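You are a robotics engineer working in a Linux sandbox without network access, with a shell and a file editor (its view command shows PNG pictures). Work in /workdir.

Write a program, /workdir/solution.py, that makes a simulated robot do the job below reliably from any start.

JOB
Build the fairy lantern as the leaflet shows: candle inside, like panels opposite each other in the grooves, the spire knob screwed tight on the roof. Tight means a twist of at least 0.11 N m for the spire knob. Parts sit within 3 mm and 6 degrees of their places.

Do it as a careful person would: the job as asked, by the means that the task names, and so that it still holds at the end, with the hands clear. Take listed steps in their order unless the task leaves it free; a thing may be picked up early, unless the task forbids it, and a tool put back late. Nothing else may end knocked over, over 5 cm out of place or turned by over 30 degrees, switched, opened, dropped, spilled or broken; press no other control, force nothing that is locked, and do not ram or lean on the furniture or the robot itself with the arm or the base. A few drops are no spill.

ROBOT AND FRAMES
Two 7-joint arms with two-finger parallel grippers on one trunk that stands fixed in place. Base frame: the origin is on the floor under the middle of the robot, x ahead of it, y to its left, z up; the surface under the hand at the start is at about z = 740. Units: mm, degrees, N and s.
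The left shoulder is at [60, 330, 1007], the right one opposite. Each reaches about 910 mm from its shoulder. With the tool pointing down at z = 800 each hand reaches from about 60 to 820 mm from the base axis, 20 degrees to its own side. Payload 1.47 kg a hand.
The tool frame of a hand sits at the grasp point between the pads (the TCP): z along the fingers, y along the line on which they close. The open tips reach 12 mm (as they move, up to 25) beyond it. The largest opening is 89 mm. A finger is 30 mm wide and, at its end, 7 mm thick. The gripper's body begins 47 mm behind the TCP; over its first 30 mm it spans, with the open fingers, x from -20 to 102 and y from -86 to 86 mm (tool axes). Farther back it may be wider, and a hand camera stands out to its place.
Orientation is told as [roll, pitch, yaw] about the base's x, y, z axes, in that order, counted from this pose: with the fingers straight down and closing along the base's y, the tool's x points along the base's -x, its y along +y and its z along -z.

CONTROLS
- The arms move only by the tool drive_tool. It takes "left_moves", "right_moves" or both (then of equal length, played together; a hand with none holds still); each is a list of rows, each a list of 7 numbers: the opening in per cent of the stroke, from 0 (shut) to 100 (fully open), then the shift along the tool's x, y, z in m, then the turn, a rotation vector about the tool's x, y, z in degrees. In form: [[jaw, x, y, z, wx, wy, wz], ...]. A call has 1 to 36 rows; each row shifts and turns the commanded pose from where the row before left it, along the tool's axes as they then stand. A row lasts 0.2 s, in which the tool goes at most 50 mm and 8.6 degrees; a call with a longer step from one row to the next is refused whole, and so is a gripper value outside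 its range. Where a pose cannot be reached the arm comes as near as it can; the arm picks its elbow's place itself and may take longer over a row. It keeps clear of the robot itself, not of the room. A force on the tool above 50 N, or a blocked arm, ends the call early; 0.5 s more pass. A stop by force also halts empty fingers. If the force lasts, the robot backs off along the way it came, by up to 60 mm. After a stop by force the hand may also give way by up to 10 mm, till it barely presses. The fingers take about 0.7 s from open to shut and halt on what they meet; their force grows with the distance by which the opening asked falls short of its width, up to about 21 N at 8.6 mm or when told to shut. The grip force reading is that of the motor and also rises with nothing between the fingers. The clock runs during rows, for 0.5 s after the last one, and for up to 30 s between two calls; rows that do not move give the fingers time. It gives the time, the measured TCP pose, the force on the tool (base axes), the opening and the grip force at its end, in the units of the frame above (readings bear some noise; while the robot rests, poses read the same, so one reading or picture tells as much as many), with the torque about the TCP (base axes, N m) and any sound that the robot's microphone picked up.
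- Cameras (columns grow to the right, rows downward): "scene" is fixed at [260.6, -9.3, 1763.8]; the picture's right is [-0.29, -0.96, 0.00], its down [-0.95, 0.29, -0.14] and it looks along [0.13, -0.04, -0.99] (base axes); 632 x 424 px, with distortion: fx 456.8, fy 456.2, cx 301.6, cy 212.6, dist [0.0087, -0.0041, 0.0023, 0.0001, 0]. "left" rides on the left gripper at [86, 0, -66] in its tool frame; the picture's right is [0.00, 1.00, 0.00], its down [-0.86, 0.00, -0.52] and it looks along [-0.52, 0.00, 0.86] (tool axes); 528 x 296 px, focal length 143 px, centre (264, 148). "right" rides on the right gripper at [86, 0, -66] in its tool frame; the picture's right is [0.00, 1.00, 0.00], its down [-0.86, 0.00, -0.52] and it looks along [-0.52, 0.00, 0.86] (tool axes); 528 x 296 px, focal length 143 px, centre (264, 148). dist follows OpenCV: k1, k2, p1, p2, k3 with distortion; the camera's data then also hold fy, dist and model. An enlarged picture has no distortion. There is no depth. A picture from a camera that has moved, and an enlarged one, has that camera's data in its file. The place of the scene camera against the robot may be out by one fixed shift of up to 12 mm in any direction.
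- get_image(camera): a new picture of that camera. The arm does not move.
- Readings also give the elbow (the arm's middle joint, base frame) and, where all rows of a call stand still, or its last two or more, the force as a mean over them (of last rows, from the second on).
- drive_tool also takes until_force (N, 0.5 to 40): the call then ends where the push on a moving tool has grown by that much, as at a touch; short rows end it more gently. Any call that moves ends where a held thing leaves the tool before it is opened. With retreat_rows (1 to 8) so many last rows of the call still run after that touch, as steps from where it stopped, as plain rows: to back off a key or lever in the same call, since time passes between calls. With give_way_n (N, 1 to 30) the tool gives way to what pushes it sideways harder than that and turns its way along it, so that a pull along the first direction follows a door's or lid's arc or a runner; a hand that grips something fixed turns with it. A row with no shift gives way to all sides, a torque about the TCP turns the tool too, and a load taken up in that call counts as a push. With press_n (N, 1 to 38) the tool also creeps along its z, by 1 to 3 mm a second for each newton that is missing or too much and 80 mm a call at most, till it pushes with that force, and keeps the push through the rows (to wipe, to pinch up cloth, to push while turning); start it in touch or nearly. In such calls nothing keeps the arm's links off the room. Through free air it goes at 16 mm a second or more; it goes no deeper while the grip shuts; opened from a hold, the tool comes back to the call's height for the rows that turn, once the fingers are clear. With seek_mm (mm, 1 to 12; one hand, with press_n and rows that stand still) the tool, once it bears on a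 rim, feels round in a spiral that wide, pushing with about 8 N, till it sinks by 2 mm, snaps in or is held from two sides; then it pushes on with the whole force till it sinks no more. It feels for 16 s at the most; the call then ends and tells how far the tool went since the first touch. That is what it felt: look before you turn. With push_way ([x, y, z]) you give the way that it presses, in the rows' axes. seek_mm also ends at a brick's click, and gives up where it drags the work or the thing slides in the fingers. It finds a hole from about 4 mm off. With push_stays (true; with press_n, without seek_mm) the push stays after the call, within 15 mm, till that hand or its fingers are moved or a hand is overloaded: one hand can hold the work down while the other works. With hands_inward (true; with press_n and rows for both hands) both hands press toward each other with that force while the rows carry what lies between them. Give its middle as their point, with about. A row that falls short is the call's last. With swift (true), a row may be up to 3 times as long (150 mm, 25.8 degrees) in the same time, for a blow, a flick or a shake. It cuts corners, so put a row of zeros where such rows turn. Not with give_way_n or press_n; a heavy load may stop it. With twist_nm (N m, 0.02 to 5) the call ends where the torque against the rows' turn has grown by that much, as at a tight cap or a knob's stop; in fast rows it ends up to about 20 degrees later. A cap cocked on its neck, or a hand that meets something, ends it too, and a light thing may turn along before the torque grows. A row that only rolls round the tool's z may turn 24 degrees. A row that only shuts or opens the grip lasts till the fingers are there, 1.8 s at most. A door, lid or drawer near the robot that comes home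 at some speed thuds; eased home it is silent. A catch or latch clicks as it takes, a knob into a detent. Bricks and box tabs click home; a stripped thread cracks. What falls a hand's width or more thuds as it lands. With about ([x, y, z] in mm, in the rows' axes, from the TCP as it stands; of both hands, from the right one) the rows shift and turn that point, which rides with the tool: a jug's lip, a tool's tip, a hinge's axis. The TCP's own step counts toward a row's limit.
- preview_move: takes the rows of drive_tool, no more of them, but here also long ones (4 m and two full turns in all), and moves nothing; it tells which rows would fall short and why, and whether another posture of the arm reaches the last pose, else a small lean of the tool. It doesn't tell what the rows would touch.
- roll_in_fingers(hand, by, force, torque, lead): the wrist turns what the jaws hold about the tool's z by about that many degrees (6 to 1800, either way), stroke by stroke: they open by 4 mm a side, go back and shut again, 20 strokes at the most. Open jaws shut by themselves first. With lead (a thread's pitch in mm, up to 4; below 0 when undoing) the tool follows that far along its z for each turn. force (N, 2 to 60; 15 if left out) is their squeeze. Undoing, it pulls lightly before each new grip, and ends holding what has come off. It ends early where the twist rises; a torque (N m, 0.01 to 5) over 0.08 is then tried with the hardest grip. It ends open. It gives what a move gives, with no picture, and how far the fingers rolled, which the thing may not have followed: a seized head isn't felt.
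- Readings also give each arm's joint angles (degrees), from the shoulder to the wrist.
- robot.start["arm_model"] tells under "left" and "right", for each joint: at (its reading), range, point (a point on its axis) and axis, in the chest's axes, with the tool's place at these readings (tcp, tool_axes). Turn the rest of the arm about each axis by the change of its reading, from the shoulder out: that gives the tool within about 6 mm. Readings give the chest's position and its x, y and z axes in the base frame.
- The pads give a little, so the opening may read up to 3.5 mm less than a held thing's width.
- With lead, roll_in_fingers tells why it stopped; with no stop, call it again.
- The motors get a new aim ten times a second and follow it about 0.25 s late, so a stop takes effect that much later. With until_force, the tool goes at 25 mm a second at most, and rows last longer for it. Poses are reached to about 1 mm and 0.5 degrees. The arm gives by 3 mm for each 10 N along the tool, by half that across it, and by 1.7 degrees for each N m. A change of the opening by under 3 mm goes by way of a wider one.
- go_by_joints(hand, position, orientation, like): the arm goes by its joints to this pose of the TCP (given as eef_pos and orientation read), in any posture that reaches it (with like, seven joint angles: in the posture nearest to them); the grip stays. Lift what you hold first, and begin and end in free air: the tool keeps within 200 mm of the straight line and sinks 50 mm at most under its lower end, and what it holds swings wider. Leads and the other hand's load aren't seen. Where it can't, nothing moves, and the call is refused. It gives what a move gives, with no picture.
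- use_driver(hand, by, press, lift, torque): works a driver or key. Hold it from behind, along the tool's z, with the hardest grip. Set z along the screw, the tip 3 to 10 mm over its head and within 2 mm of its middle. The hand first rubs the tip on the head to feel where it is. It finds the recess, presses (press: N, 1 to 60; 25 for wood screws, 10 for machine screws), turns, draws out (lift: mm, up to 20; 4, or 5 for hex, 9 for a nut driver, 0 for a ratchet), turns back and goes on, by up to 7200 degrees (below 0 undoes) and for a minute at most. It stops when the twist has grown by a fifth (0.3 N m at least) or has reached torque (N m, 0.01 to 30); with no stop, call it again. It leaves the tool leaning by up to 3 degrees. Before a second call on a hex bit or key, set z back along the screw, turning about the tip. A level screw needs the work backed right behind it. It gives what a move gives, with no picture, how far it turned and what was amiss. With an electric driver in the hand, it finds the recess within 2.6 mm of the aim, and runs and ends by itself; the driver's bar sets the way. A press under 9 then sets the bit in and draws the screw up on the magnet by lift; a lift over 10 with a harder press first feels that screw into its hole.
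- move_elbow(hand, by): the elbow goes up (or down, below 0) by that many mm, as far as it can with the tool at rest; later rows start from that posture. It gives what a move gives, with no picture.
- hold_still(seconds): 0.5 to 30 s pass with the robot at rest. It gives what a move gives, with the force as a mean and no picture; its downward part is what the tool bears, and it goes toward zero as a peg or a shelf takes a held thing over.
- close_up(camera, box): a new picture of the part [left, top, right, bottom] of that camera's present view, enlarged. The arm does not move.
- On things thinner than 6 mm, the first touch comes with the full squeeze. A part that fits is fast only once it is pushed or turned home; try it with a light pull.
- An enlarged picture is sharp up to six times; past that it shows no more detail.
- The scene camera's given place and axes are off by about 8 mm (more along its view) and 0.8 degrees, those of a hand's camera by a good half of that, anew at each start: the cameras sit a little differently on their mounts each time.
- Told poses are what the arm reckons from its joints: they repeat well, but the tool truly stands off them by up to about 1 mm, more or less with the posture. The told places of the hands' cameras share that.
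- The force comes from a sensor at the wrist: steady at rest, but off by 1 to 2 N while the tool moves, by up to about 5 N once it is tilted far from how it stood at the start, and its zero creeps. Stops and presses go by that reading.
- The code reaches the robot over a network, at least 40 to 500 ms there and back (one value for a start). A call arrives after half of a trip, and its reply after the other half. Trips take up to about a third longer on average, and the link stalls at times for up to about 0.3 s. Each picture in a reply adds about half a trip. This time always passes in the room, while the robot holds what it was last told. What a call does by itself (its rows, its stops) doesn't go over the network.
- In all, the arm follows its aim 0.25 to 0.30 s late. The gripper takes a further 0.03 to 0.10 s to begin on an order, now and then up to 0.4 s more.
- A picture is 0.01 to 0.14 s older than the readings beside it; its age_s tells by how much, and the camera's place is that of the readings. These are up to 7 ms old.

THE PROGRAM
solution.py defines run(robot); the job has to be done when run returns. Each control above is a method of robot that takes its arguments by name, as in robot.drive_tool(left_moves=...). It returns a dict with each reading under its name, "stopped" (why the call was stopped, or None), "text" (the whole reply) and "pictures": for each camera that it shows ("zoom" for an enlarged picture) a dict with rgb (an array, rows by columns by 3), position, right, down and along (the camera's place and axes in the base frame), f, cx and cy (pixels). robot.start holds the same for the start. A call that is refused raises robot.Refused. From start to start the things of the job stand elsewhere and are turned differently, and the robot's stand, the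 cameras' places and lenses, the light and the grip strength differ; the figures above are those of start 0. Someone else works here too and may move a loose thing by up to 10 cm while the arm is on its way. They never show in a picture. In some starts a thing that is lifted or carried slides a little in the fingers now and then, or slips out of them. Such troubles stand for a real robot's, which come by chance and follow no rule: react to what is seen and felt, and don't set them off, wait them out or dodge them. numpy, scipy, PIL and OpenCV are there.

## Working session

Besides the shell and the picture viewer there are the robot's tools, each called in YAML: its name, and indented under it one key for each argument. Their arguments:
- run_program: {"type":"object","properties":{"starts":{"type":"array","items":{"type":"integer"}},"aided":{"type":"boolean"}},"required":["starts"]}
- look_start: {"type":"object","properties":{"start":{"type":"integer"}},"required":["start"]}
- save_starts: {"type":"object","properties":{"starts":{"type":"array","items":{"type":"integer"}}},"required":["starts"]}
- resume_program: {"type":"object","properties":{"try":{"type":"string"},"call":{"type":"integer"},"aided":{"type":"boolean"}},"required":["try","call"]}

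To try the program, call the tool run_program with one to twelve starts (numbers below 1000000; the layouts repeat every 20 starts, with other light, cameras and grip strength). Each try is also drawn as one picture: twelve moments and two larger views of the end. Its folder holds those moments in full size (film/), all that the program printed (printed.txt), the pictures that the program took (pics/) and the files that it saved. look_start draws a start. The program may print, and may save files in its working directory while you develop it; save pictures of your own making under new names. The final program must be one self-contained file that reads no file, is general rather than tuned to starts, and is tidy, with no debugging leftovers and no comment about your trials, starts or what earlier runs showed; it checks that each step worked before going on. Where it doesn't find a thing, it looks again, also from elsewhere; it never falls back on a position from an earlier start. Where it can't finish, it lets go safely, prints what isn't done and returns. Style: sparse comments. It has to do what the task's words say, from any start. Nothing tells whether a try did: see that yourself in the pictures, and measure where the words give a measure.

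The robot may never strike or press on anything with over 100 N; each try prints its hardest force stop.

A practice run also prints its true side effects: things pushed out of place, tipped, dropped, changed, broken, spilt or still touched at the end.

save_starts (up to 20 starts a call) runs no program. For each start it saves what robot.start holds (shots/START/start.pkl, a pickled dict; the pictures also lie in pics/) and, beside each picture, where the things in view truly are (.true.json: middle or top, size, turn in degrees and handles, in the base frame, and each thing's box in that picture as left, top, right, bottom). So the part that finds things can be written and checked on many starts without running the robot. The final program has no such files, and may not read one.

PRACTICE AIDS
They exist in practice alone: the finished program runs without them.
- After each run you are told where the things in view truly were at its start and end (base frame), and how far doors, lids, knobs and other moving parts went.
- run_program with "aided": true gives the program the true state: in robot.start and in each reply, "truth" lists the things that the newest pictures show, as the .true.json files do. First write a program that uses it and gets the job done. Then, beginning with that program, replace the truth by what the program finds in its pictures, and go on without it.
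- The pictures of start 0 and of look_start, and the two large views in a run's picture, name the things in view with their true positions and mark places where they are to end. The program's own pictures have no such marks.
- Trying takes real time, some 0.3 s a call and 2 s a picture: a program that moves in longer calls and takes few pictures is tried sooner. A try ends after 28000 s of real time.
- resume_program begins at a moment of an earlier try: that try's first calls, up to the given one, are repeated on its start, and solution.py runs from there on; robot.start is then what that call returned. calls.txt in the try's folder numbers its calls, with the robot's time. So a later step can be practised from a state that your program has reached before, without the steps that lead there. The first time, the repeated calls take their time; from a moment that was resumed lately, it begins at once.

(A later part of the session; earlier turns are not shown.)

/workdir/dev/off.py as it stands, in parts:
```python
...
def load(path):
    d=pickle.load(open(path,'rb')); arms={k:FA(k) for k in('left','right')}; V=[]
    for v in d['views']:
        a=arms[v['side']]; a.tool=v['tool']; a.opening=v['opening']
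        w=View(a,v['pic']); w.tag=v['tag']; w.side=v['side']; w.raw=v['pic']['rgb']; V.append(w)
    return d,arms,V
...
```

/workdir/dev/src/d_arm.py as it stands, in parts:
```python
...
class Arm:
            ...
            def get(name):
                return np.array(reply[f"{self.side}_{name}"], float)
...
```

```bash
cd /workdir; cat dev/src/f_job.py
```

```text
# ---------------------------------------------------------------- the job

# The places on the base, in the leaflet's order.
STEPS = {
    CANDLE: [pose(Z * (BASE.height - RECESS_DEPTH))],
    POST: [pose((*q * POST_PITCH / 2, BASE.height - TENON)) for q in QUADRANTS],
    MOON: [pose((side * POST_PITCH / 2, 0, BASE.height)) for side in (1, -1)],
    STAR: [pose((0, side * POST_PITCH / 2, BASE.height), rot(Z * 90)) for side in (1, -1)],
    ROOF: [pose(Z * POST.height)],
    KNOB: [pose(Z * (POST.height + ROOF_TOP))],
}

# A part is gripped at `height` on its axis, `depth` beyond the TCP. It meets its place `entry` mm above it
# and is taken as home within `slack`, which allows for a slide in the fingers.
Handling = collections.namedtuple("Handling", "height depth width entry slack")
HANDLING = {
    CANDLE: Handling(22, 14, 37, RECESS_DEPTH, 7),
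    POST: Handling(88, 10, 18, TENON, 6),
    MOON: Handling(84, 10, 3.2, 110, 8),
    STAR: Handling(84, 10, 3.2, 110, 8),
    ROOF: Handling(50, 16, 30, TENON, 6),
    KNOB: Handling(7.5, 19, 27, 8, 12),
}
STANDOFF = pose(-Z * 70)
THREAD, LEAD, STROKE_TURN = 6.0, 1.0, 300
TIGHT, TIGHT_ENOUGH = 0.16, 0.13

# With no place, the part is only set down where it is easier to take.
Plan = collections.namedtuple("Plan", "cost arm part pitch grasp place")


def grasp_of(kind, pitch):
    """The tool's pose in the part's frame; the finger tips stay above what the part is to stand on."""
    handling, R = HANDLING[kind], tool_axes(90 if kind.symmetry else 0, pitch)
    sin, cos = abs(R[2, 0]), abs(R[2, 2])
    hang = 18 * sin + (tip_reach(handling.width) - handling.depth) * cos + 1.5
    return pose(Z * max(handling.height, hang + RECESS_DEPTH * (kind is CANDLE)) - handling.depth * R[:, 2], R)


def squared(part):
    """A part's pose; that of a round one is turned so that its y axis is level."""
    if part.kind.symmetry:
        return part.pose
    axis = part.pose[:3, 2] if lean(part.pose) > 8 else Z
    return pose(part.middle - axis * part.kind.middle[2], rot_between(Z, axis) @ rot(Z * heading(axis)))


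def misplacement(kind, T, place):
    """How far a pose is from a place, in mm at its middle and in degrees."""
    between = inv(place) @ T
    yaw = wrap(heading(between[:3, 0]), kind.symmetry) if kind.symmetry else 0.0
    return norm(carry(between, kind.middle) - kind.middle), np.hypot(lean(between), yaw)


class Job(Bench):

    def __init__(self, robot):
        super().__init__(robot)
        self.current, self.failures = None, collections.Counter()

    def vacant(self, kind):
        return [place for place in STEPS[kind] if not any(part.place is place for part in self.parts)]

    def loose(self, kind):
        """The parts of a kind that are not built in; those that are in the way on the base come first."""
        parts = [part for part in self.parts if part.kind is kind and part.place is None]
        return [part for part in parts if norm(part.middle[:2] - self.base.pose[:2, 3]) < 75] or parts

    # ------------------------------------------------------------ planning

    def pick_cost(self, arm, part, T):
        opening = HANDLING[part.kind].width + 20
        cost = self.cost(arm, T, opening, part) + 40 * abs(T[2, 1])
        return cost + (cost < 1000 and 0.3 * self.cost(arm, T @ STANDOFF, opening, part))

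    def put_cost(self, arm, part, T):
        handling = HANDLING[part.kind]
        cost = self.cost(arm, T, handling.width + 20, part)
        return cost + (cost < 1000 and sum(0.3 * self.cost(arm, other, handling.width + 20, part)
                                           for other in (shifted(T, Z * (handling.entry + 14)), T @ STANDOFF)))

    def plan(self, parts, places):
        """The easiest way to fill the hardest of the places."""
        kind, best = parts[0].kind, [Plan(1000, *[None] * 5)] * len(places)
        for pitch in (0, 15, -15, 30, -30, 50, -50, 70, 80, 90, -90):
            if all(plan.cost < abs(pitch) / 3 + 3 for plan in best):
                break
            grasps = [turn @ grasp_of(kind, pitch) for turn in turns(kind)]
            for arm in self.arms:
                picks = [(self.pick_cost(arm, part, squared(part) @ grasp) + 10 * self.failures[arm, part, pitch] ** 2,
                          part, grasp) for part in parts for grasp in grasps]
                cost, part, grasp = min(picks, key=lambda pick: pick[0])
                for k, place in enumerate(places if cost < 1000 else ()):
                    puts = [(60, None)] if kind.symmetry == 0 or lean(part.pose) > 45 else []
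                    if pitch == 0 or (kind is not KNOB and abs(pitch) < 90):
                        puts += [(self.put_cost(arm, part, self.base.pose @ place @ other), place) for other in grasps]
                    for put, target in puts:
                        total = cost + put + abs(pitch) / 3 + arm.parked
                        if total < best[k].cost:
                            best[k] = Plan(total, arm, part, pitch, grasp, target)
        hardest = max(best, key=lambda plan: plan.cost)
        if hardest.arm is None:
            raise Trouble(f"no hand can take a {kind.name} to its place")
        return hardest

    # ------------------------------------------------------------ picking

    def fetch(self, kind):
        """Picks up a loose part and leaves the plan for it in `current`."""
        if not self.loose(kind):
            self.take_stock(self.survey())
        if not self.loose(kind):
            raise Trouble(f"a {kind.name} is nowhere to be seen")
        plan = self.current = self.plan(self.loose(kind), self.vacant(kind))
        views = self.examine(plan.arm, plan.part)
        plan = self.current = self.plan([plan.part], self.vacant(kind) if plan.place is None else [plan.place])
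        self.pick(plan.arm, plan.part, plan.grasp, views)

    def pick(self, arm, part, grasp, views):
        kind, width = part.kind, HANDLING[part.kind].width
        part.pose, arm.jaw = squared(part), width + 20
        self.travel(arm, part.pose @ grasp @ STANDOFF)
        fit = Fit(kind, part.pose, views + [arm.look(part.corners)], [2, 2, 2, 2, 2, 2 if kind.symmetry else 1e-3],
                  spread=1.5, **self.setting(kind, part, part.pose))
        if fit.scores[-1] < GLIMPSED:
            raise Lost(part, "is not where it was")
        part.pose = part.origin = fit.pose
        goal = part.pose @ grasp
        arm.move(goal @ pose(-Z * 60))
        if arm.feel(goal):
            arm.move(arm.aim @ STANDOFF, step=15)
            raise Lost(part, "was in the fingers' way")
        arm.grip(0)
        if not width - 2.2 < arm.opening < width + 2:
            self.let_go(arm)
            raise Lost(part, "was not gripped well")
        error = inv(arm.tool) @ goal
        arm.load, arm.width = part, arm.opening
        arm.hold = pose(error[:3, 3] * (1, 0, 1), rot(rotvec(error) * Y)) @ inv(grasp)
        arm.move(shifted(arm.aim, 30 * (part.pose[:3, 2] if lean(part.pose) < 8 else Z)), step=8)
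        self.check_grip(arm)

    def let_go(self, arm):
        self.others()
        arm.load = None
        arm.grip(min(STROKE, arm.opening + 20))
        arm.move(arm.aim @ STANDOFF, step=15)

    # ------------------------------------------------------------ putting

    def track_base(self, views):
        guess, freedom = at_height(self.base.pose, self.board_z), [3, 3, 0.5, 0.01, 0.01, 3]
        options = self.setting(BASE, self.base, guess)
        fit = Fit(BASE, guess, views, freedom, spread=1.5, **options)
        if fit.score < 0.55:
            fit = max(fit, best_fit(BASE, [guess], views, freedom, **options), key=lambda fit: fit.score)
        if fit.score < 0.4:
            raise Lost(self.base, "is not where it was")
        self.base.pose = fit.pose

    def track_load(self, arm, view, pushed):
        """Sees whether the part has slid down in the fingers, or turned in them when it was pushed."""
        part = arm.load
        options = dict(frame=arm.tool @ pose(Z * HANDLING[part.kind].depth), others=self.others(part), spread=1.2)
        held, *slid = (Fit(part.kind, shifted(part.pose, -Z * drop), [view],
                           [0.3, 0.3, 1.0 if drop else 0.4, 0.2, 3 if pushed else 0.4, 0.3], **options)
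                       for drop in (0, 3, 6, 9))
        slid = max(slid, key=lambda fit: fit.score)
        arm.hold = inv(arm.tool) @ (slid if slid.score > held.score + (0.08 if pushed else 0.03) else held).pose

    def put(self, arm, place):
        """Lowers the held part into its place and keeps hold of it."""
        part, handling = arm.load, HANDLING[arm.load.kind]
        if part.kind is KNOB:
            yaw = self.stroke_start(arm) - yaw_and_tip(self.base.pose @ place @ inv(arm.hold))[0]
            turned = place @ pose(R=rot(Z * yaw))
        else:
            turned = min((place @ turn for turn in turns(part.kind)),
                         key=lambda T: self.put_cost(arm, part, self.base.pose @ T @ inv(arm.hold)))

        def goal(height):
            return shifted(self.base.pose @ turned @ inv(arm.hold), Z * height)

        def short():
            self.check_grip(arm)
            return arm.tool[2, 3] - goal(0)[2, 3]

        hover = handling.entry + 14
        self.travel(arm, goal(hover))
        for attempt in range(3):
            self.others()
            view = arm.look(np.vstack([part.corners, self.base.corners]))
            self.track_load(arm, view, pushed=attempt > 0)
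            self.track_base([view])
            arm.move(goal(hover - 6), step=15, rest=1)
            arm.feel(goal(-6))
            if part.kind in (CANDLE, POST, ROOF) and 3.5 < short() < hover:
                arm.seek()
            if short() < handling.slack:
                return
            arm.move(at_height(arm.aim, goal(hover)[2, 3]), step=10, rest=3)
            arm.aim = arm.tool if arm.off(arm.aim) > 1.5 else arm.aim
        raise Trouble(f"a {part.kind.name} does not go into its place")

    def inspect(self, arm, part, place):
        """Counts a part as built in only once it is seen in its place."""
        kind, part.pose = part.kind, self.base.pose @ place
        views = self.look_round(arm, part, self.base.corners)
        self.track_base(views)
        home, turning = self.base.pose @ place, np.array([1, 1, 1, 1, 1, 1 if kind.symmetry else 1e-3])
        options = dict(others=self.others(part), sunk=max(0.0, BASE.height - place[2, 3]))
        there = Fit(kind, home, views, (0.7, 0.7, 0.4, 1, 1, 1) * turning, spread=1.5, **options)
        free = best_fit(kind, [home], views, (3, 3, 5, 4, 4, 4) * turning, **options)
        fit = there if there.score > free.score - 0.08 else free
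        if fit.score < FOUND:
            raise Lost(part, "is not in its place")
        part.pose = fit.pose
        distance, angle = misplacement(kind, fit.pose, home)
        if distance > 2.8 or angle > 5.5:
            raise Trouble(f"a {kind.name} sits {distance:.1f} mm and {angle:.1f} degrees off")
        part.place = place

    def free_spots(self, part):
        """Poses for a part on the board round the base: upright if it is round, or as it lay."""
        attitudes = [part.origin[:3, :3]] + [np.eye(3)] * (part.kind.symmetry == 0)
        obstacles = self.others(part) + [fixture for fixture in self.fixtures if fixture is not self.board]
        for bearing, radius in itertools.product(range(0, 360, 45), (130, 190)):
            spot = carry(self.base.pose, rot(Z * bearing) @ X * radius)
            patch = prism([(part.kind.radius, part.kind.radius, self.board_z - 5)], spot)
            if self.board[0].distance(carry(inv(self.board[1]), patch)).max() < 0:
                for R, yaw in itertools.product(attitudes, range(0, 360, 45)):
                    R = rot(Z * yaw) @ R
                    T = pose(spot - R @ part.kind.middle * (1, 1, 0) - Z * (part.kind.corners @ R[2]).min(), R)
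                    if all(gap(part.kind, T, *obstacle) > 25 for obstacle in obstacles):
                        yield T

    def set_down(self, arm, spots):
        part = arm.load
        spot = min(spots, default=part.origin,
                   key=lambda T: self.cost(arm, T @ inv(arm.hold), arm.width + 20, part) + lean(T))
        goal = spot @ inv(arm.hold)
        self.travel(arm, shifted(goal, Z * 30))
        arm.feel(shifted(goal, -Z * 6), force=4)
        self.let_go(arm)

    # ------------------------------------------------------------ screwing

    def stroke_start(self, arm):
        return arm.linkage.bearing(self.base.pose) + STROKE_TURN / 2 + 180 * arm.outward

    def twist(self, arm):
        arm.drive([arm.row()] * 3)
        return arm.moment[2]

    def stroke(self, arm, at):
        """Turns the knob through the poses at(degrees), slowly where it resists; returns whether it got tight."""
        zero, turned, twists = self.twist(arm), 0, [0.0]
        while turned < STROKE_TURN:
            if len(twists) > 3 and max(twists[-3:]) < 0.04 or turned == 0:
                if not arm.move(*map(at, np.linspace(turned, STROKE_TURN, 14)[1:]), twist_nm=0.06):
                    return False
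                turned, twists = (yaw_and_tip(at(0))[0] - yaw_and_tip(arm.tool)[0] + 20) % 360 - 20, [0.0]
            self.check_grip(arm)
            turned += 4
            arm.move(at(turned))
            twists.append(self.twist(arm) - zero)
            if twists[-1] > TIGHT or min(twists[-4:]) > TIGHT_ENOUGH:
                arm.move(at(turned - 6))
                return True
        return False

    def screw(self, arm):
        """Turns the knob down, stroke by stroke, until it is tight."""
        knob, grasp, start = arm.load, inv(arm.hold), self.stroke_start(arm)
        *axis, seat = (self.base.pose @ STEPS[KNOB][0])[:3, 3]
        height = (arm.aim @ arm.hold)[2, 3]

        def at(turn):
            T = pose((*axis, max(height - LEAD * turn / 360, seat - 0.5))) @ grasp
            return twisted(T, np.r_[0, 0, 0, Z * (start - turn - yaw_and_tip(T)[0])], np.r_[axis, 0])

        for done in range(1, 13):
            if self.stroke(arm, at):
                return self.let_go(arm)
            self.check_grip(arm)
            height, grasp = seat + THREAD - done * LEAD * STROKE_TURN / 360, grasp_of(KNOB, 0)
            arm.grip(HANDLING[KNOB].width + 14)
            arm.move(at(0), rest=1)
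            arm.grip(0)
        self.let_go(arm)
        raise Lost(knob, "does not get tight")

    # ------------------------------------------------------------ the whole

    def step(self, kind):
        if not any(arm.load for arm in self.arms):
            self.fetch(kind)
        arm, part, place = self.current.arm, self.current.part, self.current.place
        if place is None:
            return self.set_down(arm, self.free_spots(part))
        self.put(arm, place)
        if kind is KNOB:
            self.screw(arm)
        else:
            self.let_go(arm)
        self.inspect(arm, part, place)

    def build(self):
        self.explore()
        for kind, places in STEPS.items():
            missing = None
            for _ in range(len(places) + 6):
                try:
                    if missing:
                        part, missing = missing, None
                        self.find_again(part)
                    self.step(kind)
                except Trouble as trouble:
                    print(f"Trying again: {trouble}.")
                    missing = trouble.part if isinstance(trouble, Lost) else None
                    if self.current:
                        self.failures[self.current.arm, self.current.part, self.current.pitch] += 1
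                if not self.vacant(kind):
                    break
            else:
                raise Trouble(f"a {kind.name} could not be built in")

    def finish(self):
        for arm in self.arms:
            if arm.load:
                self.set_down(arm, [arm.load.origin])
            if not arm.parked:
                self.park(arm)


def run(robot):
    job = Job(robot)
    try:
        job.build()
        print("The lantern is built.")
    except Trouble as trouble:
        undone = ", ".join(kind.name for kind in STEPS if job.vacant(kind))
        print(f"Stopped, as {trouble}. Not done: {undone}.")
    job.finish()
```

```bash
cd /workdir; cat dev/src/z_debug.py; cat dev/ed.py dev/off2.py dev/summ.py dev/lg.sh dev/build.py; cat dev/src/z_exp.py; ls runs; nproc; free -g
```

```text
# ================================================================ DEBUG TAIL
import pickle, time, traceback, sys
np.set_printoptions(precision=1, suppress=True, linewidth=200)
LOG = []; DATA = []; STATE = dict(t=0, calls=0, truth=[], tag='', job=None)
def log(*a):
    LOG.append(f"[{STATE['calls']:3d} {STATE['t']:5.0f}] " + ' '.join(str(x) for x in a))
class Spy:
    def __init__(s, r): s._r = r; s.start = r.start; s.Refused = r.Refused
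    def __getattr__(s, name):
        f = getattr(s._r, name)
        def g(**k):
            STATE['calls'] += 1
            try: r = f(**k)
            except s._r.Refused as e:
                log('REFUSED', name, str(e)[:300]); raise
            STATE['t'] = r.get('t', STATE['t'])
            if r.get('truth') is not None and r.get('pictures'): STATE['truth'] = r['truth']
            if r.get('stopped') and not any(w in r['stopped'] for w in ('as much as was asked', 'it sank and bears', 'torque grew')): log('STOP', name, r['stopped'][:200])
            snd = [l for l in r['text'].split('\n') if 'sound' in l.lower() or 'heard' in l.lower()]
            if snd: log('SOUND', snd)
            return r
        return g
_vi = View.__init__
def _init(s, arm, pic):
    _vi(s, arm, pic); s.idx = len(DATA); s.truth = STATE['truth']
    j = STATE['job']; j.others()
    DATA.append(dict(side=arm.side, tool=arm.tool, pic={k: pic[k] for k in ('f', 'cx', 'cy')} | dict(png=cv2.imencode('.png', pic['rgb'])[1]), opening=arm.opening, tag=STATE['tag'],
                     mount=arm.mount.copy(), balance=arm.balance.copy(), truth=STATE['truth'], hold=arm.hold if arm.load else None,
                     parts=[(p.kind.name, p.pose.copy(), p.place is not None, p is arm.load) for p in j.parts]))
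View.__init__ = _init
def vs_truth(kind, T):
    c = carry(T, kind.middle); best = None
    for t in STATE['truth'] or []:
        if kind.name.split()[0] in t['name'] and 'centre' in t:
            d = c - t['centre']
            if best is None or norm(d) < norm(best[0]): best = (d, t)
    return '' if best is None else f"| est-true {best[0]} tilt {best[1]['tilt']} yaw {best[1]['yaw']}"
def desc(kind, T): return f"{carry(T, kind.middle)} lean {lean(T):.1f} yaw {heading(T[:3, 0]):.1f} {vs_truth(kind, T)}"
def tooldesc(a): return f"{a.side} tcp {a.tool[:3, 3]} yaw {yaw_and_tip(a.tool)[0]:.0f} tip {yaw_and_tip(a.tool)[1][:2]} w {a.opening} F {a.force} Mz {a.moment[2]} J {a.joints.round().astype(int)}"
def wrap_method(cls, name, after=None, tag=False):
    f = getattr(cls, name)
    def g(s, *a, **k):
        old = STATE['tag']
        if tag: STATE['tag'] = name
        c0 = time.process_time()
        try: r = f(s, *a, **k)
        except Trouble as e:
            if not getattr(e, 'logged', 0): log('TROUBLE in', name, ':', e); e.logged = 1
            raise
        finally: STATE['tag'] = old
        if after:
            m = after(s, r, *a, **k)
            if m: log(name, m, f'cpu {time.process_time() - c0:.1f}' if time.process_time() - c0 > 3 else '')
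        return r
    setattr(cls, name, g)
def fitlog(f, kind, views):
    log('   fit', kind.name, 'views', [v.idx for v in views], 'sc', f'{f.score:.2f}', np.round(f.scores * 100).astype(int), f'seen {f.seen:.0f} moved', f.moved, desc(kind, f.pose))
DEPTH = [0]
_fi = Fit.__init__
def _finit(s, kind, guess, views, *a, **k):
    _fi(s, kind, guess, views, *a, **k)
    if not DEPTH[0]: fitlog(s, kind, views)
Fit.__init__ = _finit
_bf = best_fit
def best_fit(kind, guesses, views, *a, **k):
    DEPTH[0] += 1
    try: f = _bf(kind, guesses, views, *a, **k)
    finally: DEPTH[0] -= 1
    if len(views) < 4 and STATE['tag'] != 'take_stock': fitlog(f, kind, views)
    return f
wrap_method(Job, 'plan', lambda s, p, *a: f"{p.part.kind.name} cost {p.cost:.1f} {p.arm.side} at {p.part.middle} pitch {p.pitch} -> {None if p.place is None else p.place[:3, 3]}")
wrap_method(Job, 'take_stock', lambda s, r, *a: ''.join(f"\n      {p.kind.name} {p.middle} lean {lean(p.pose):.0f}" for p in s.parts), True)
wrap_method(Job, 'calibrate', lambda s, r, arm, *a: f"{arm.side} {(inv(MOUNT) @ arm.mount)[:3, 3]} {rotvec(inv(MOUNT) @ arm.mount)} bal {arm.balance.round(2).tolist()}", True)
wrap_method(Job, 'pick', lambda s, r, arm, *a: tooldesc(arm), True)
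wrap_method(Job, 'put', lambda s, r, arm, place: f"dz {(arm.tool @ arm.hold)[2, 3] - (s.base.pose @ place)[2, 3]:.1f} " + tooldesc(arm), True)
wrap_method(Job, 'inspect', lambda s, r, arm, part, place: 'ok', True)
wrap_method(Job, 'find_again', lambda s, r, part: desc(part.kind, part.pose), True)
for n in ('examine', 'survey', 'screw', 'set_down', 'cross'): wrap_method(Job, n, None, n != 'cross')
wrap_method(Job, 'twist', lambda s, r, arm: f'{r:.2f} ' + tooldesc(arm))
_off = Arm.off
def _o(s, goal):
    r = _off(s, goal)
    if r > 8: log('MISSED', goal[:3, 3], f'yaw {yaw_and_tip(goal)[0]:.0f}', tooldesc(s))
    return r
Arm.off = _o
_dr = Arm.drive
def _drive(s, rows, **o):
    r = _dr(s, rows, **o)
    if (o and STATE['tag'] != 'pick') or (o and r): log('   drive', len(rows), o, 'STOPPED' if r else '', tooldesc(s))
    return r
Arm.drive = _drive
_ji = Job.__init__
def _jinit(s, robot): STATE['job'] = s; _ji(s, robot)
Job.__init__ = _jinit
_run = run
def run(robot):
    try: _run(Spy(robot))
    except Exception:
        log(traceback.format_exc()); print(traceback.format_exc()[-700:])
    print(f"t {STATE['t']:.0f} calls {STATE['calls']} cpu {time.process_time():.0f}")
    open('log.txt', 'w').write('\n'.join(LOG) + '\n')
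    pickle.dump(DATA, open('views.pkl', 'wb'))
def sub(f,a,b):
    p=f'/workdir/dev/src/{f}.py'; s=open(p).read(); assert s.count(a)==1,(f,a,s.count(a)); open(p,'w').write(s.replace(a,b))
def between(f,a,b,new):
    """replace from a up to (not including) b"""
    p=f'/workdir/dev/src/{f}.py'; s=open(p).read(); i=s.index(a); j=s.index(b,i+1) if b else len(s); open(p,'w').write(s[:i]+new+s[j:])
"""offline helpers for job runs"""
import pickle,sys,time,json,glob
for f in ('a_head','b_shapes','c_vision','d_arm','e_bench','f_job'):
    exec(compile(open(f'/workdir/dev/src/{f}.py').read(),f,'exec'))
np.set_printoptions(precision=1,suppress=True,linewidth=170)
BYNAME={k.name:k for k in (BASE,POST,MOON,STAR,CANDLE,KNOB,ROOF)}
class FA: pass
def views(run):
    V=[]
    for i,v in enumerate(pickle.load(open(f'/workdir/runs/{run}/views.pkl','rb'))):
        a=FA(); a.side=v['side']; a.tool=v['tool']; a.opening=v['opening']; a.mount=v['mount']; a.balance=v['balance']; a.hold=v['hold']
        pic=dict(v['pic']); pic['rgb']=cv2.imdecode(pic['png'],1)
        w=View(a,pic); w.tag=v['tag']; w.raw=pic['rgb']; w.truth=v['truth'] or []; w.idx=i
        w.parts=[(BYNAME[n],T,placed,held) for n,T,placed,held in v['parts']]; V.append(w)
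    return V
def truth_of(view,kind,near):
    c=[t for t in view.truth if kind.name.split()[0] in t['name'] and 'centre' in t]
    return min(c,key=lambda t:norm(np.array(t['centre'])-near)) if c else None
def overlay(view,items,s=2,crop=True,others=(),sunk=0):
    im=cv2.resize(view.raw,None,fx=s,fy=s,interpolation=cv2.INTER_CUBIC); P=[]
    for kind,T in items:
        e=Edges(kind,T,view,0.6,[o for o in others if o[1] is not T],sunk); sure,_=e.match(np.zeros(len(e.point)))
        for p,o,q in zip((view.project(e.point)+.5)*s-.5,e.outer,sure):
            c=((0,255,255) if o else (60,120,255)) if q>.5 else ((255,0,0) if o else (255,0,255))
            cv2.circle(im,(int(round(p[0]*16)),int(round(p[1]*16))),10,c,-1,cv2.LINE_AA,4); P.append(p)
    if crop and P:
        P=np.array(P); a=np.maximum(P.min(0)-25,0).astype(int); b=(P.max(0)+25).astype(int); im=im[a[1]:b[1],a[0]:b[0]]
    return im
def sheet(ims,out='/tmp/m1.png',width=1600):
    rows=[[]];x=0
    for i in ims:
        if x+i.shape[1]>width and rows[-1]: rows.append([]);x=0
        rows[-1].append(i);x+=i.shape[1]+2
    H=sum(max(i.shape[0] for i in r)+2 for r in rows); W=max(sum(i.shape[1]+2 for i in r) for r in rows)
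    M=np.zeros((H,W,3),np.uint8);y=0
    for r in rows:
        x=0
        for i in r: M[y:y+i.shape[0],x:x+i.shape[1]]=i; x+=i.shape[1]+2
        y+=max(i.shape[0] for i in r)+2
    cv2.imwrite(out,M[...,::-1])
class FakeRobot:
    def __init__(s,n=0): s.start=pickle.load(open(f'/workdir/shots/{n}/start.pkl','rb'))
def job_from(run, idx=-1):
    V=views(run); n=int(run.split('start')[1])%20; J=Job(FakeRobot(n))
    J.parts=[Part(k,T) for k,T,placed,held in V[idx].parts]; J.base=J.parts[0]; J.board_z=J.base.pose[2,3]
    for v in V[:6]:
        w=[u for u in V if u.arm.side==v.arm.side][-1]; v.arm.mount=w.arm.mount; v.arm.balance=w.arm.balance
    J.board=find_board(V[:6],J.base.pose); J.fixtures.append(J.board)
    return J,V
import sys,re,glob
for d in sys.argv[1:]:
  for run in sorted(glob.glob(f'/workdir/runs/{d}*')):
    L=open(run+'/log.txt').read().split('\n'); print('==',run.split('/')[-1]); line=''
    for l in L:
        t=l[12:] if l.startswith('[') else l
        if re.match(r'(TROUBLE|STOP|REFUSED|SOUND|MISSED|Traceback|find_again|NOTE)',t) or 'Error' in l: 
            if line: print('  ',line); line=''
            print('  ',l[:230])
        elif t.startswith('plan'):
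            m=re.match(r'plan (.*) cost (\S+) (\w+) at .* pitch (-?\d+)',t); plan=f"{m[1].split()[0]}/{m[3][0]}{'/p'+m[4] if m[4]!='0' else ''}/c{float(m[2]):.0f}"; n=0
        elif "until_force" in t and t.strip().startswith("drive"): n+=1
        elif "seek_mm" in t: plan+="+s"
        elif t.startswith('put'): line+=f" {plan} x{n} dz{t.split()[2]};"
    print('  ',line, L[-2][:12])
# usage: lg.sh run from to
awk -v a=$2 -v b=$3 '{n=substr($0,2,3)+0} /^\[/ && n>=a && n<=b' /workdir/runs/$1/log.txt | sed -e 's/  */ /g; s/\[ /[/g; s/ \]/]/g; s/ J \[.*//; s/ Mz [-0-9.]*//; s/views //; s/est-true/e/; s/{.until_force.: /{/; s/seen [0-9]* //; s/ panel//; s/\. / /g; s/\.\]/]/g' | cut -c1-${4:-170}
import sys
parts=sys.argv[1:]
src=''.join(open(f'/workdir/dev/src/{p}.py').read() for p in parts)
open('/workdir/solution.py','w').write(src)
compile(src,'solution.py','exec'); print(len(src.splitlines()),'lines')


def run(robot):
    np.set_printoptions(precision=0, suppress=True, linewidth=200)
    J = Job(robot); J.wake(); L, R = J.arms
    print('axis', L.linkage.points[:3].round())
    c = np.array([172, 216, 758.5])
    def preview(arm, goal):
        path = [arm.aim, at_height(goal, 1000), goal]
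        rows = [arm.row(inv(a) @ b) for a, b in zip(path, path[1:])]
        try: t = robot.preview_move(**{arm.side + '_moves': rows})['text']
        except robot.Refused as e: t = 'REF ' + str(e)
        return t.replace('\n', ' ')[:330]
    def tools():
        for sgn in (0, 180):
            for pitch in (0, 20, -20, 35, -35):
                Rm = tool_axes(173 + sgn, pitch)
                yield (173 + sgn, pitch), pose(c - 14 * Rm[:, 2], Rm)
    L.jaw = R.jaw = 57
    L.swing(pose((330, 200, 1000), tool_axes(90)))
    for k, T in tools(): print('L', k, L.linkage.posture(T)[0], preview(L, T))
    for p in ((430, 620), (60, 750), (-250, 600)):
        try: L.swing(pose((*p, HIGH), tool_axes(heading(np.array(p) - (60, 330)) + 140)))
        except robot.Refused as e: print('no park', p); continue
        R.swing(pose((330, 100, 1000), tool_axes(-120)))
        for k, T in tools():
            if k[0] == 173 and k[1] in (0, 20, -20): print('R', p, k, R.linkage.posture(T)[0], preview(R, T))
002_start0
003_start0
004_start0
005_start0
006_start0
007_start0
008_start6
008_start8
009_start21
009_start25
009_start26
009_start31
009_start35
009_start36
010_start0
011_start100
011_start101
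011_start105
011_start106
011_start108
011_start112
011_start115
011_start116
012_start108
013_start100
014_start202
014_start203
014_start204
014_start206
014_start207
014_start209
014_start210
014_start212
014_start213
014_start214
014_start216
014_start217
015_start6
2
               total        used        free      shared  buff/cache   available
Mem:               3           0           3           0           0           3
Swap:              0           0           0
```

View /workdir/start0/pics/000_scene.png

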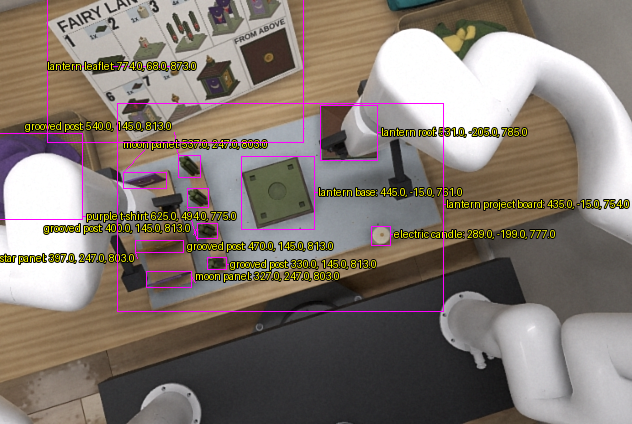

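```bash
cd /workdir; python3 dev/summ.py 014 | cut -c1-260; for r in 202 204 207 209 210 213 214 217; do echo $r; grep ' twist ' runs/014_start$r/log.txt | tail -7 | awk '{printf "%s ", $4}' | sed 's/twist//g'; grep ' twist ' runs/014_start$r/log.txt | tail -7 | sed 's/.*twist \([-0-9.]*\).*/\1/' | tr '\n' ' '; echo; done
```

```text
== 014_start202
    candle/l/c20 x1 dz-0.2; post/l/c1 x1 dz0.7; post/l/c0 x1 dz0.5; post/l/c0 x1 dz0.4; post/l/c-0 x1 dz0.5; moon/l/c9 x1 dz0.8; moon/l/c21 x1 dz5.5; star/l/c11 x1 dz0.1; star/l/c10 x1 dz-0.2; roof/r/p15/c8 x1 dz3.3;
   [284   588] TROUBLE in inspect : a roof sits 3.3 mm and 0.5 degrees off
    roof/r/c13 x1 dz3.5;
   [305   628] TROUBLE in inspect : a roof sits 3.6 mm and 0.3 degrees off
    roof/l/c13 x1 dz0.7; spire/l/c31 x1 dz7.1; [418   936] 
== 014_start203
    candle/l/c19 x1 dz-0.6; post/l/c-1 x1 dz0.2; post/l/c0+s x1 dz-0.9; post/l/c-0+s x1 dz-2.1; post/l/c-0+s x1 dz-1.3; moon/l/c10 x1 dz3.8; moon/r/c22 x1 dz-0.7; star/l/c12 x1 dz-0.8; star/l/c12 x1 dz-0.4; roof/r/c3 x1 dz0.5;
   [333   692] STOP drive_tool stopped in row 8 (left hand): the held thing left the tool; the commanded pose is now the measured one
   [333   692] SOUND ['heard: thud']
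   [333   692] TROUBLE in cross : a spire knob slipped out of the fingers
   [356   736] TROUBLE in find_again : a spire knob is nowhere to be seen
          post [
== 014_start204
    candle/l/c16 x1 dz-0.1;
   [ 97   230] STOP drive_tool stopped in row 11 (left hand): the held thing left the tool; the commanded pose is now the measured one
   [ 97   230] SOUND ['heard: thud']
   [ 97   230] TROUBLE in cross : a post slipped out of the fingers
   [101   237] find_again [532.  188.3 815.7] lean 0.4 yaw 35.4 | est-true [-1.  -1.7 -7.3] tilt 0 yaw -86.0 
    post/l/c3+s x1 dz-1.2; post/l/c5+s x1 dz-2.7; post/l/c6 x1 dz-0.2; post/l/p15/c6 x1 dz0.1; moon/l/c10 x1 dz4.5; moon/r/c23 x1 dz-0.2; star/l/c12 x1 dz0.6; star/l/c14 x1 dz5.9; roof/r/c4 x1 dz-0.4; spire/r/c41 x1 dz6.4; [402  1007] 
== 014_start206
   [ 73   144] MISSED [174.5 215.3 841.6] yaw 173 right tcp [199.7 248.5 924.9] yaw -146 tip [-0.  -0.1] w 56.8 F [-0.1 -0.1 -0.2] Mz 0.0 J [68 26 10 89 -5 65 46]
   [ 75   145] REFUSED go_by_joints it found no way there; nothing moved
   [ 75   145] TROUBLE in cross : the right arm does not reach its goal
   [ 76   150] MISSED [226.1 207.  923.4] yaw 165 right tcp [226.2 207.3 880.3] yaw 165 tip [-0.2  0.1] w 88.7 F [-0.1  0.  -0.1] Mz 0.0 J [ 71  23   2 102  -1  56  88]
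   [ 84   161] REFUSED go_by_joints it found no way there; nothing moved
   [ 85   163] MISSED [174.7 215.3 841.8] yaw -7 right tcp [205.1 254.5 967.4] yaw -128 tip [0. 0.] w 56.8 F [-0.2 -0.1 -0.2] Mz 0.0 J [67 27 12 82 -6 72 27]
   [ 85   163] TROUBLE in cross : the right arm does not reach its goal
   [ 90   176] MISSED [174.5 215.3 841.6] yaw 173 right tcp [199.7 247.5 922.8] yaw -147 tip [-0.1  0. ] w 56.8 F [-0.2  0.1 -0.2] Mz 0.0 J [67 26 11 89 -6 65 46]
   [ 92   177] REFUSED go_by_joints it found no way there; nothing moved
   [ 92   177] TROUBLE in cross : the right arm does not reach its goal
   [ 93   182] MISSED [226.5 206.9 923.3] yaw 165 right tcp [227.1 207.8 880.2] yaw 165 tip [0.  0.1] w 88.7 F [ 0.   0.1 -0.1] Mz 0.0 J [ 69  23   4 102  -2  56  88]
   [101   193] REFUSED go_by_joints it found no way there; nothing moved
   [102   194] MISSED [174.5 215.4 841.5] yaw -7 right tcp [205.3 254.1 967.4] yaw -127 tip [-0.1 -0. ] w 56.8 F [ 0.   0.2 -0.1] Mz 0.01 J [66 27 13 82 -6 72 27]
   [102   194] TROUBLE in cross : the right arm does not reach its goal
   [107   207] MISSED [174.1 215.3 841.6] yaw 173 right tcp [200.1 248.4 923. ] yaw -147 tip [0. 0.] w 56.8 F [ 0.2  0.2 -0.3] Mz 0.0 J [68 26 10 89 -5 65 46]
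   [109   208] REFUSED go_by_joints it found no way there; nothing moved
   [109   208] TROUBLE in cross : the right arm does not reach its goal
   [110   213] MISSED [226.2 207.  923.3] yaw 165 right tcp [225.7 206.6 877.2] yaw 165 tip [ 0.2 -0.1] w 88.7 F [ 0.1  0.1 -0.1] Mz 0.01 J [ 71  22   2 103  -1  55  88]
   [118   224] REFUSED go_by_joints it found no way there; nothing moved
   [119   225] MISSED [174.2 215.3 841.6] yaw -7 right tcp [205.7 254.9 967.3] yaw -128 tip [ 0.  -0.1] w 56.8 F [ 0.2  0.  -0.1] Mz 0.01 J [66 27 13 82 -6 72 27]
   [119   225] TROUBLE in cross : the right arm does not reach its goal
   [124   238] MISSED [174.6 215.2 841.6] yaw 173 right tcp [198.7 247.3 922.6] yaw -146 tip [-0.1  0.3] w 56.8 F [-0.2  0.   0. ] Mz 0.0 J [67 26 12 89 -6 65 46]
   [126   239] REFUSED go_by_joints it found no way there; nothing moved
   [126   239] TROUBLE in cross : the right arm does not reach its goal
   [127   243] MISSED [ 520.  -344.6 1090. ] yaw 180 right tcp [ 518.7 -345.3 1046.2] yaw 180 tip [-0.  -0.2] w 56.8 F [0.  0.1 0. ] Mz 0.0 J [ 28  -5 -29 108  -2  76   0]
    [127   243] 
== 014_start207
    candle/r/c15 x1 dz-0.3; post/l/c-1 x1 dz-0.1; post/l/c1 x1 dz0.3; post/l/c-0 x1 dz0.3; post/l/c-0+s x1 dz0.3; moon/l/c9 x1 dz-0.1; moon/l/c20 x1 dz-0.2; star/l/c11 x1 dz-0.4; star/l/c10 x1 dz0.2; roof/r/c6 x1 dz0.4; spire/l/c38 x1 dz6.0; [420   906] 
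== 014_start209
    candle/l/c16 x1 dz-0.2; post/l/c-0+s x1 dz-0.5; post/l/c0+s x1 dz0.3; post/l/c-1+s x1 dz0.0; post/l/c-1+s x1 dz0.0; moon/l/c10 x1 dz0.4; moon/r/c22 x1 dz-0.0; star/l/c12 x1 dz0.3; star/l/c13 x1 dz0.5; roof/r/c3 x1 dz-0.3; spire/r/c24 x1 dz6.8; [401   948] 
== 014_start210
   [ 72   178] TROUBLE in pick : a candle is not where it was
   [ 76   186] find_again [272.9 147.2 776.4] lean 0.6 yaw 0.0 | est-true [-0.1  0.2 -0.6] tilt 0 yaw -137.0 cpu 4.6
    candle/l/p-30/c48 x1 dz-0.7; post/l/c0 x1 dz0.4; post/l/c1+s x1 dz-0.4; post/l/c3+s x1 dz-3.6; post/r/c8+s x1 dz-2.6; moon/l/c10 x1 dz-0.3;
   [221   548] REFUSED go_by_joints it found no way there; nothing moved
   [222   555] MISSED [227.9 284.5 967.1] yaw 15 right tcp [236.  281.9 968.2] yaw -10 tip [ 0.1 -0. ] w 88.7 F [ 0.2 -0.3  0.5] Mz 0.02 J [ 50  40  38  68 -24  80 -84]
   [222   555] TROUBLE in cross : the right arm does not reach its goal
   [228   566] REFUSED go_by_joints it found no way there; nothing moved
   [229   573] MISSED [227.9 284.5 967.1] yaw 15 right tcp [236.4 281.7 968.4] yaw -10 tip [-0.2  0.1] w 88.7 F [ 0.  -0.2  0.9] Mz 0.02 J [ 51  40  38  67 -23  80 -84]
   [229   573] TROUBLE in cross : the right arm does not reach its goal
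   [235   584] REFUSED go_by_joints it found no way there; nothing moved
   [236   591] MISSED [227.9 284.5 967.1] yaw 15 right tcp [236.7 281.8 968.9] yaw -10 tip [0. 0.] w 88.7 F [ 0.2 -0.6  0.8] Mz 0.02 J [ 51  40  37  68 -23  80 -84]
   [236   591] TROUBLE in cross : the right arm does not reach its goal
   [242   602] REFUSED go_by_joints it found no way there; nothing moved
   [243   609] MISSED [227.9 284.5 967.1] yaw 15 right tcp [236.4 281.7 968.7] yaw -11 tip [-0.1 -0.1] w 88.7 F [ 0.  -0.6  0.3] Mz 0.01 J [ 51  40  37  68 -23  80 -84]
   [243   609] TROUBLE in cross : the right arm does not reach its goal
   [249   620] REFUSED go_by_joints it found no way there; nothing moved
   [250   627] MISSED [227.9 284.5 967.1] yaw 15 right tcp [236.2 281.9 968.6] yaw -10 tip [0.1 0.1] w 88.7 F [ 0.  -0.4  0.5] Mz 0.02 J [ 51  39  37  68 -23  79 -84]
   [250   627] TROUBLE in cross : the right arm does not reach its goal
   [256   638] REFUSED go_by_joints it found no way there; nothing moved
   [257   645] MISSED [227.9 284.5 967.1] yaw 15 right tcp [236.2 282.  968.7] yaw -10 tip [0.  0.1] w 88.7 F [ 0.2 -0.5  0.3] Mz 0.02 J [ 51  39  37  68 -22  80 -84]
   [257   645] TROUBLE in cross : the right arm does not reach its goal
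    moon/l/p-30/c55 x1 dz-0.3; star/l/c13 x1 dz0.4; star/r/c25 x1 dz-0.7; roof/r/c3 x1 dz-1.2; spire/l/c31 x1 dz6.9; [437  1126] 
== 014_start212
   [ 50    87] MISSED [653.5 -54.3 971.9] yaw 96 left tcp [631.6 -56.1 971.5] yaw 96 tip [-0.1 -0.1] w 88.8 F [0.1 0.2 0.2] Mz -0.01 J [ 34  60  -2  25   2  95 -51]
   [ 51    87] REFUSED go_by_joints it found no way there; nothing moved
   [ 51    87] TROUBLE in cross : the left arm does not reach its goal
    [ 51    87] 
== 014_start213
    candle/l/c19 x1 dz0.4; post/l/c0 x1 dz0.1; post/l/c1 x1 dz-0.4; post/l/c0+s x1 dz-0.2; post/l/c1+s x1 dz-2.4; moon/l/c10 x1 dz0.4; moon/l/c17 x1 dz0.3; star/l/c12 x1 dz3.5; star/l/c11 x1 dz-0.0;
   [271   601] TROUBLE in pick : a roof was not gripped well
   [278   616] find_again [ 460.3 -195.9  784.6] lean 0.1 yaw -38.5 | est-true [ 0.3  0.1 -0.4] tilt 0 yaw 141.0 
    roof/r/c4 x1 dz0.5; spire/l/c28 x1 dz7.1; [387   908] 
== 014_start214
    candle/l/c19 x1 dz0.0; post/l/c0 x1 dz-0.1; post/l/c1 x1 dz0.7; post/l/c6 x1 dz0.1; post/l/c0+s x1 dz0.1; moon/l/c9 x1 dz0.4; moon/l/c14 x1 dz0.6; star/l/c11 x1 dz-0.5; star/l/c10 x1 dz-0.1; roof/r/c5 x1 dz0.2;
   [288   606] REFUSED go_by_joints it found no way there; nothing moved
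   [289   612] MISSED [ 244.1 -293.1  929.5] yaw -15 left tcp [ 257.9 -289.3  992.9] yaw 25 tip [ 0.  -0.1] w 88.9 F [0.3 0.1 0.8] Mz 0.0 J [ 56  42  31  57 -20  86 -74]
   [289   612] TROUBLE in cross : the left arm does not reach its goal
   [295   624] REFUSED go_by_joints it found no way there; nothing moved
   [296   631] MISSED [ 244.1 -293.1  929.5] yaw -15 left tcp [ 258.1 -290.3  993.8] yaw 25 tip [-0.1 -0.2] w 88.9 F [-0.1  0.2  0.8] Mz 0.0 J [ 56  42  31  57 -20  86 -74]
   [296   631] TROUBLE in cross : the left arm does not reach its goal
   [302   643] REFUSED go_by_joints it found no way there; nothing moved
   [303   650] MISSED [ 244.1 -293.1  929.5] yaw -15 left tcp [ 258.  -290.1  992.4] yaw 25 tip [-0.1 -0.3] w 88.9 F [0.1 0.1 1.1] Mz 0.0 J [ 56  42  30  57 -20  85 -74]
   [303   650] TROUBLE in cross : the left arm does not reach its goal
    spire/r/c28 x1 dz6.4; [406   947] 
== 014_start216
   [ 50    92] MISSED [ 654.7 -110.4  970.9] yaw 92 left tcp [ 589.1 -112.6  970.1] yaw 92 tip [0. 0.] w 88.8 F [ 0.3  0.2 -0.2] Mz 0.0 J [ 40  60  -2  24   1  96 -48]
   [ 51    92] REFUSED go_by_joints it found no way there; nothing moved
   [ 51    92] TROUBLE in cross : the left arm does not reach its goal
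    [ 51    92] 
== 014_start217
    candle/l/c19 x1 dz-0.3; post/l/c0+s x1 dz0.3; post/l/c-0 x1 dz0.2; post/l/c0 x1 dz0.4; post/l/c4+s x1 dz-5.0; moon/l/c10 x1 dz0.5; moon/r/c24 x1 dz1.1; star/l/c12 x1 dz0.5; star/l/c14 x1 dz3.9; roof/r/c3 x1 dz0.0; spire/l/c37 x1 dz6.3; [380   931] 
202
0.11 0.11 0.13 0.12 0.17 0.18 0.26 0.11 0.11 0.13 0.12 0.17 0.18 0.26 
204
0.15 0.08 0.10 0.06 0.02 0.15 0.17 0.15 0.08 0.10 0.06 0.02 0.15 0.17 
207
0.01 0.00 0.07 0.10 0.13 0.16 0.17 0.01 0.00 0.07 0.10 0.13 0.16 0.17 
209
0.10 0.11 0.13 0.11 0.13 0.16 0.34 0.10 0.11 0.13 0.11 0.13 0.16 0.34 
210
0.00 0.02 0.11 0.11 0.14 0.16 0.29 0.00 0.02 0.11 0.11 0.14 0.16 0.29 
213
0.02 0.11 0.14 0.14 0.17 0.18 0.22 0.02 0.11 0.14 0.14 0.17 0.18 0.22 
214
0.04 0.03 0.10 0.14 0.16 0.16 0.31 0.04 0.03 0.10 0.14 0.16 0.16 0.31 
217
-0.01 0.08 0.11 0.12 0.12 0.12 0.16 -0.01 0.08 0.11 0.12 0.12 0.12 0.16 
```

```bash
cd /workdir; cat runs/015_start6/printed.txt | cut -c1-330; ls runs/014_start203; python3 - <<'E'
import json,glob
for n in range(20):
    fs=glob.glob(f'/workdir/shots/{n}/pics/*scene*.true.json')
    if not fs: continue
    d=json.load(open(fs[0]))
    items=d if isinstance(d,list) else d.get('things',d)
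    print(n, '; '.join(f"{t['name'].split()[-1] if 'panel' not in t['name'] else t['name'][:4]} {[round(x) for x in t['centre']]}{'/t%d'%t['tilt'] if t.get('tilt',0)>3 else ''}" for t in items if 'centre' in t and any(k in t['name'] for k in ('base','candle','knob','roof'))))
E
```

```text
axis [[  60.  330. 1007.]
 [  60.  330. 1007.]
 [  20.  224. 1277.]]
L (173, 0) [ 46. -51.  -0. 191.  -0.  40.  38.] left hand would fall short: row 2 (row 2: joint 2, 4 at its end (1 is at the shoulder); short by 35.0 mm and 0.0 degrees; another posture of the arm reaches the last pose)
L (173, 20) [ 69. -87.  -5. 203. -27.  59.  75.] left hand would fall short: row 2 (row 2: joint 2, 4 at its end (1 is at the shoulder); short by 114.0 mm and 0.0 degrees; no clear posture reaches the last pose from here; it does with the tool turned by [2.0, 15.0, 0.0] degrees about the base axes)
L (173, -20) [ 36. -22.  -1. 175.  12.  45.  18.] every row is in reach
L (173, 35) [ 97. -71.  -7. 202. -51.  61. 118.] left hand would fall short: row 2 (row 2: the arm would meet the robot's body; short by 206.0 mm and 0.0 degrees; no clear posture reaches the last pose from here; it does with the tool turned by [10.0, 9.0, 6.0] degrees about the base axes)
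L (173, -35) [ 30.  -5.  -1. 162.  15.  56.  10.] every row is in reach
L (353, 0) [  45.  -51.   -0.  191.   -0.   40. -142.] left hand would fall short: row 2 (row 2: joint 2, 4 at its end (1 is at the shoulder); short by 35.0 mm and 0.0 degrees; another posture of the arm reaches the last pose)
L (353, 20) [  36.  -22.   -1.  175.   12.   45. -162.] every row is in reach
L (353, -20) [  69.  -87.   -5.  203.  -27.   59. -105.] left hand would fall short: row 2 (row 2: joint 2, 4 at its end (1 is at the shoulder); short by 114.0 mm and 0.0 degrees; no clear posture reaches the last pose from here; it does with the tool turned by [2.0, 15.0, 0.0] degrees about the base axes)
L (353, 35) [  30.   -5.   -1.  162.   15.   56. -170.] every row is in reach
L (353, -35) [ 97. -71.  -7. 202. -51.  61. -62.] left hand would fall short: row 2 (row 2: the arm would meet the robot's body; short by 207.0 mm and 0.0 degrees; no clear posture reaches the last pose from here; it does with the tool turned by [10.0, 9.0, 6.0] degrees about the base axes)
R (430, 620) (173, 0) [ 78.  32.  -0. 107.  -0.  41.  85.] right hand would fall short: row 1, 2 (row 1: the arm would meet the other arm; short by 24.0 mm and 8.0 degrees; no clear posture reaches the last pose from here; it does with the tool turned by [15.0, -2.0, 0.0] degrees about the base axes)
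R (430, 620) (173, 20) [ 86.  33.  -1. 106. -28.  45. 113.] right hand would fall short: row 1, 2 (row 1: the arm would meet the other arm; short by 46.0 mm and 16.0 degrees; no clear posture reaches the last pose from here; it does with the tool turned by [9.0, -12.0, 4.0] degrees about the base axes)
R (430, 620) (173, -20) [ 71.  35.   1. 103.  25.  49.  61.] right hand would fall short: row 2 (row 2: the arm would meet the other arm; short by 214.0 mm and 0.0 degrees; another posture of the arm reaches the last pose)
R (60, 750) (173, 0) [ 78.  32.  -0. 107.  -0.  41.  85.] right hand would fall short: row 1, 2 (row 1: the arm would meet the other arm; short by 36.0 mm and 12.0 degrees; another posture of the arm reaches the last pose)
R (60, 750) (173, 20) [ 86.  33.  -1. 106. -28.  45. 113.] right hand would fall short: row 1, 2 (row 1: the arm would meet the other arm; short by 53.0 mm and 18.0 degrees; another posture of the arm reaches the last pose)
R (60, 750) (173, -20) [ 71.  35.   1. 103.  25.  49.  61.] every row is in reach
R (-250, 600) (173, 0) [ 78.  32.  -0. 107.  -0.  41.  85.] every row is in reach
R (-250, 600) (173, 20) [ 86.  33.  -1. 106. -28.  45. 113.] right hand would fall short: row 1, 2 (row 1: the arm would meet the other arm; short by 19.0 mm and 7.0 degrees; no clear posture reaches the last pose from here; it does with the tool turned by [9.0, -12.0, 4.0] degrees about the base axes)
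R (-250, 600) (173, -20) [ 71.  35.   1. 103.  25.  49.  61.] every row is in reach
calls.txt
film
film.png
log.txt
pics
printed.txt
solution.py
views.pkl
0 candle [289, -199, 777]; roof [531, -205, 785]; knob [475, -333, 770]; base [445, -15, 761]
1 candle [387, -58, 777]; roof [634, -69, 785]; knob [358, 110, 759]; base [545, 85, 761]
2 candle [299, 29, 777]; roof [472, -247, 785]; knob [362, -234, 770]; base [445, -65, 761]
3 candle [308, -177, 777]; roof [460, -337, 785]; knob [258, -158, 759]; base [445, -65, 761]
4 candle [246, 47, 766]; roof [537, -210, 785]; knob [418, -98, 770]; base [445, 35, 761]
5 candle [676, -198, 777]; roof [407, -359, 785]; knob [414, -117, 770]; base [545, -65, 761]
6 candle [172, 216, 758]/t90; roof [471, -150, 785]; knob [206, 141, 762]/t35
7 candle [394, -226, 777]; roof [393, -366, 785]; knob [244, -227, 759]; base [445, -65, 761]
8 candle [558, 73, 777]; roof [348, -236, 785]; knob [576, -51, 770]; base [445, 35, 761]
9 candle [579, -19, 777]; roof [535, -227, 785]; knob [409, -294, 770]; base [445, -15, 761]
10 candle [291, 67, 777]; roof [460, -215, 785]; knob [293, -275, 770]; base [395, 35, 761]
11 candle [553, -150, 777]; roof [345, -422, 785]; knob [320, -152, 770]; base [445, -115, 761]
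12 candle [327, 103, 758]/t90; roof [580, -340, 785]; knob [652, -152, 770]; base [545, -65, 761]
13 candle [303, 31, 766]; roof [504, -165, 785]; knob [290, -165, 759]; base [495, 35, 761]
14 candle [296, -220, 777]; roof [457, -302, 785]; knob [292, -307, 770]; base [445, -115, 761]
15 candle [250, 37, 771]/t19; roof [552, -167, 785]; knob [463, -269, 770]; base [445, -15, 761]
16 candle [327, -96, 758]/t91; roof [621, -359, 785]; knob [356, -260, 762]/t35; base [545, -115, 761]
17 candle [501, -67, 777]; roof [454, -170, 785]; knob [352, -92, 770]; base [445, 35, 761]
18 candle [388, 34, 777]; roof [474, -182, 785]; knob [436, -298, 770]; base [545, -15, 761]
19 candle [381, 83, 777]; roof [484, -274, 785]; knob [446, -145, 770]; base [495, -15, 761]
```

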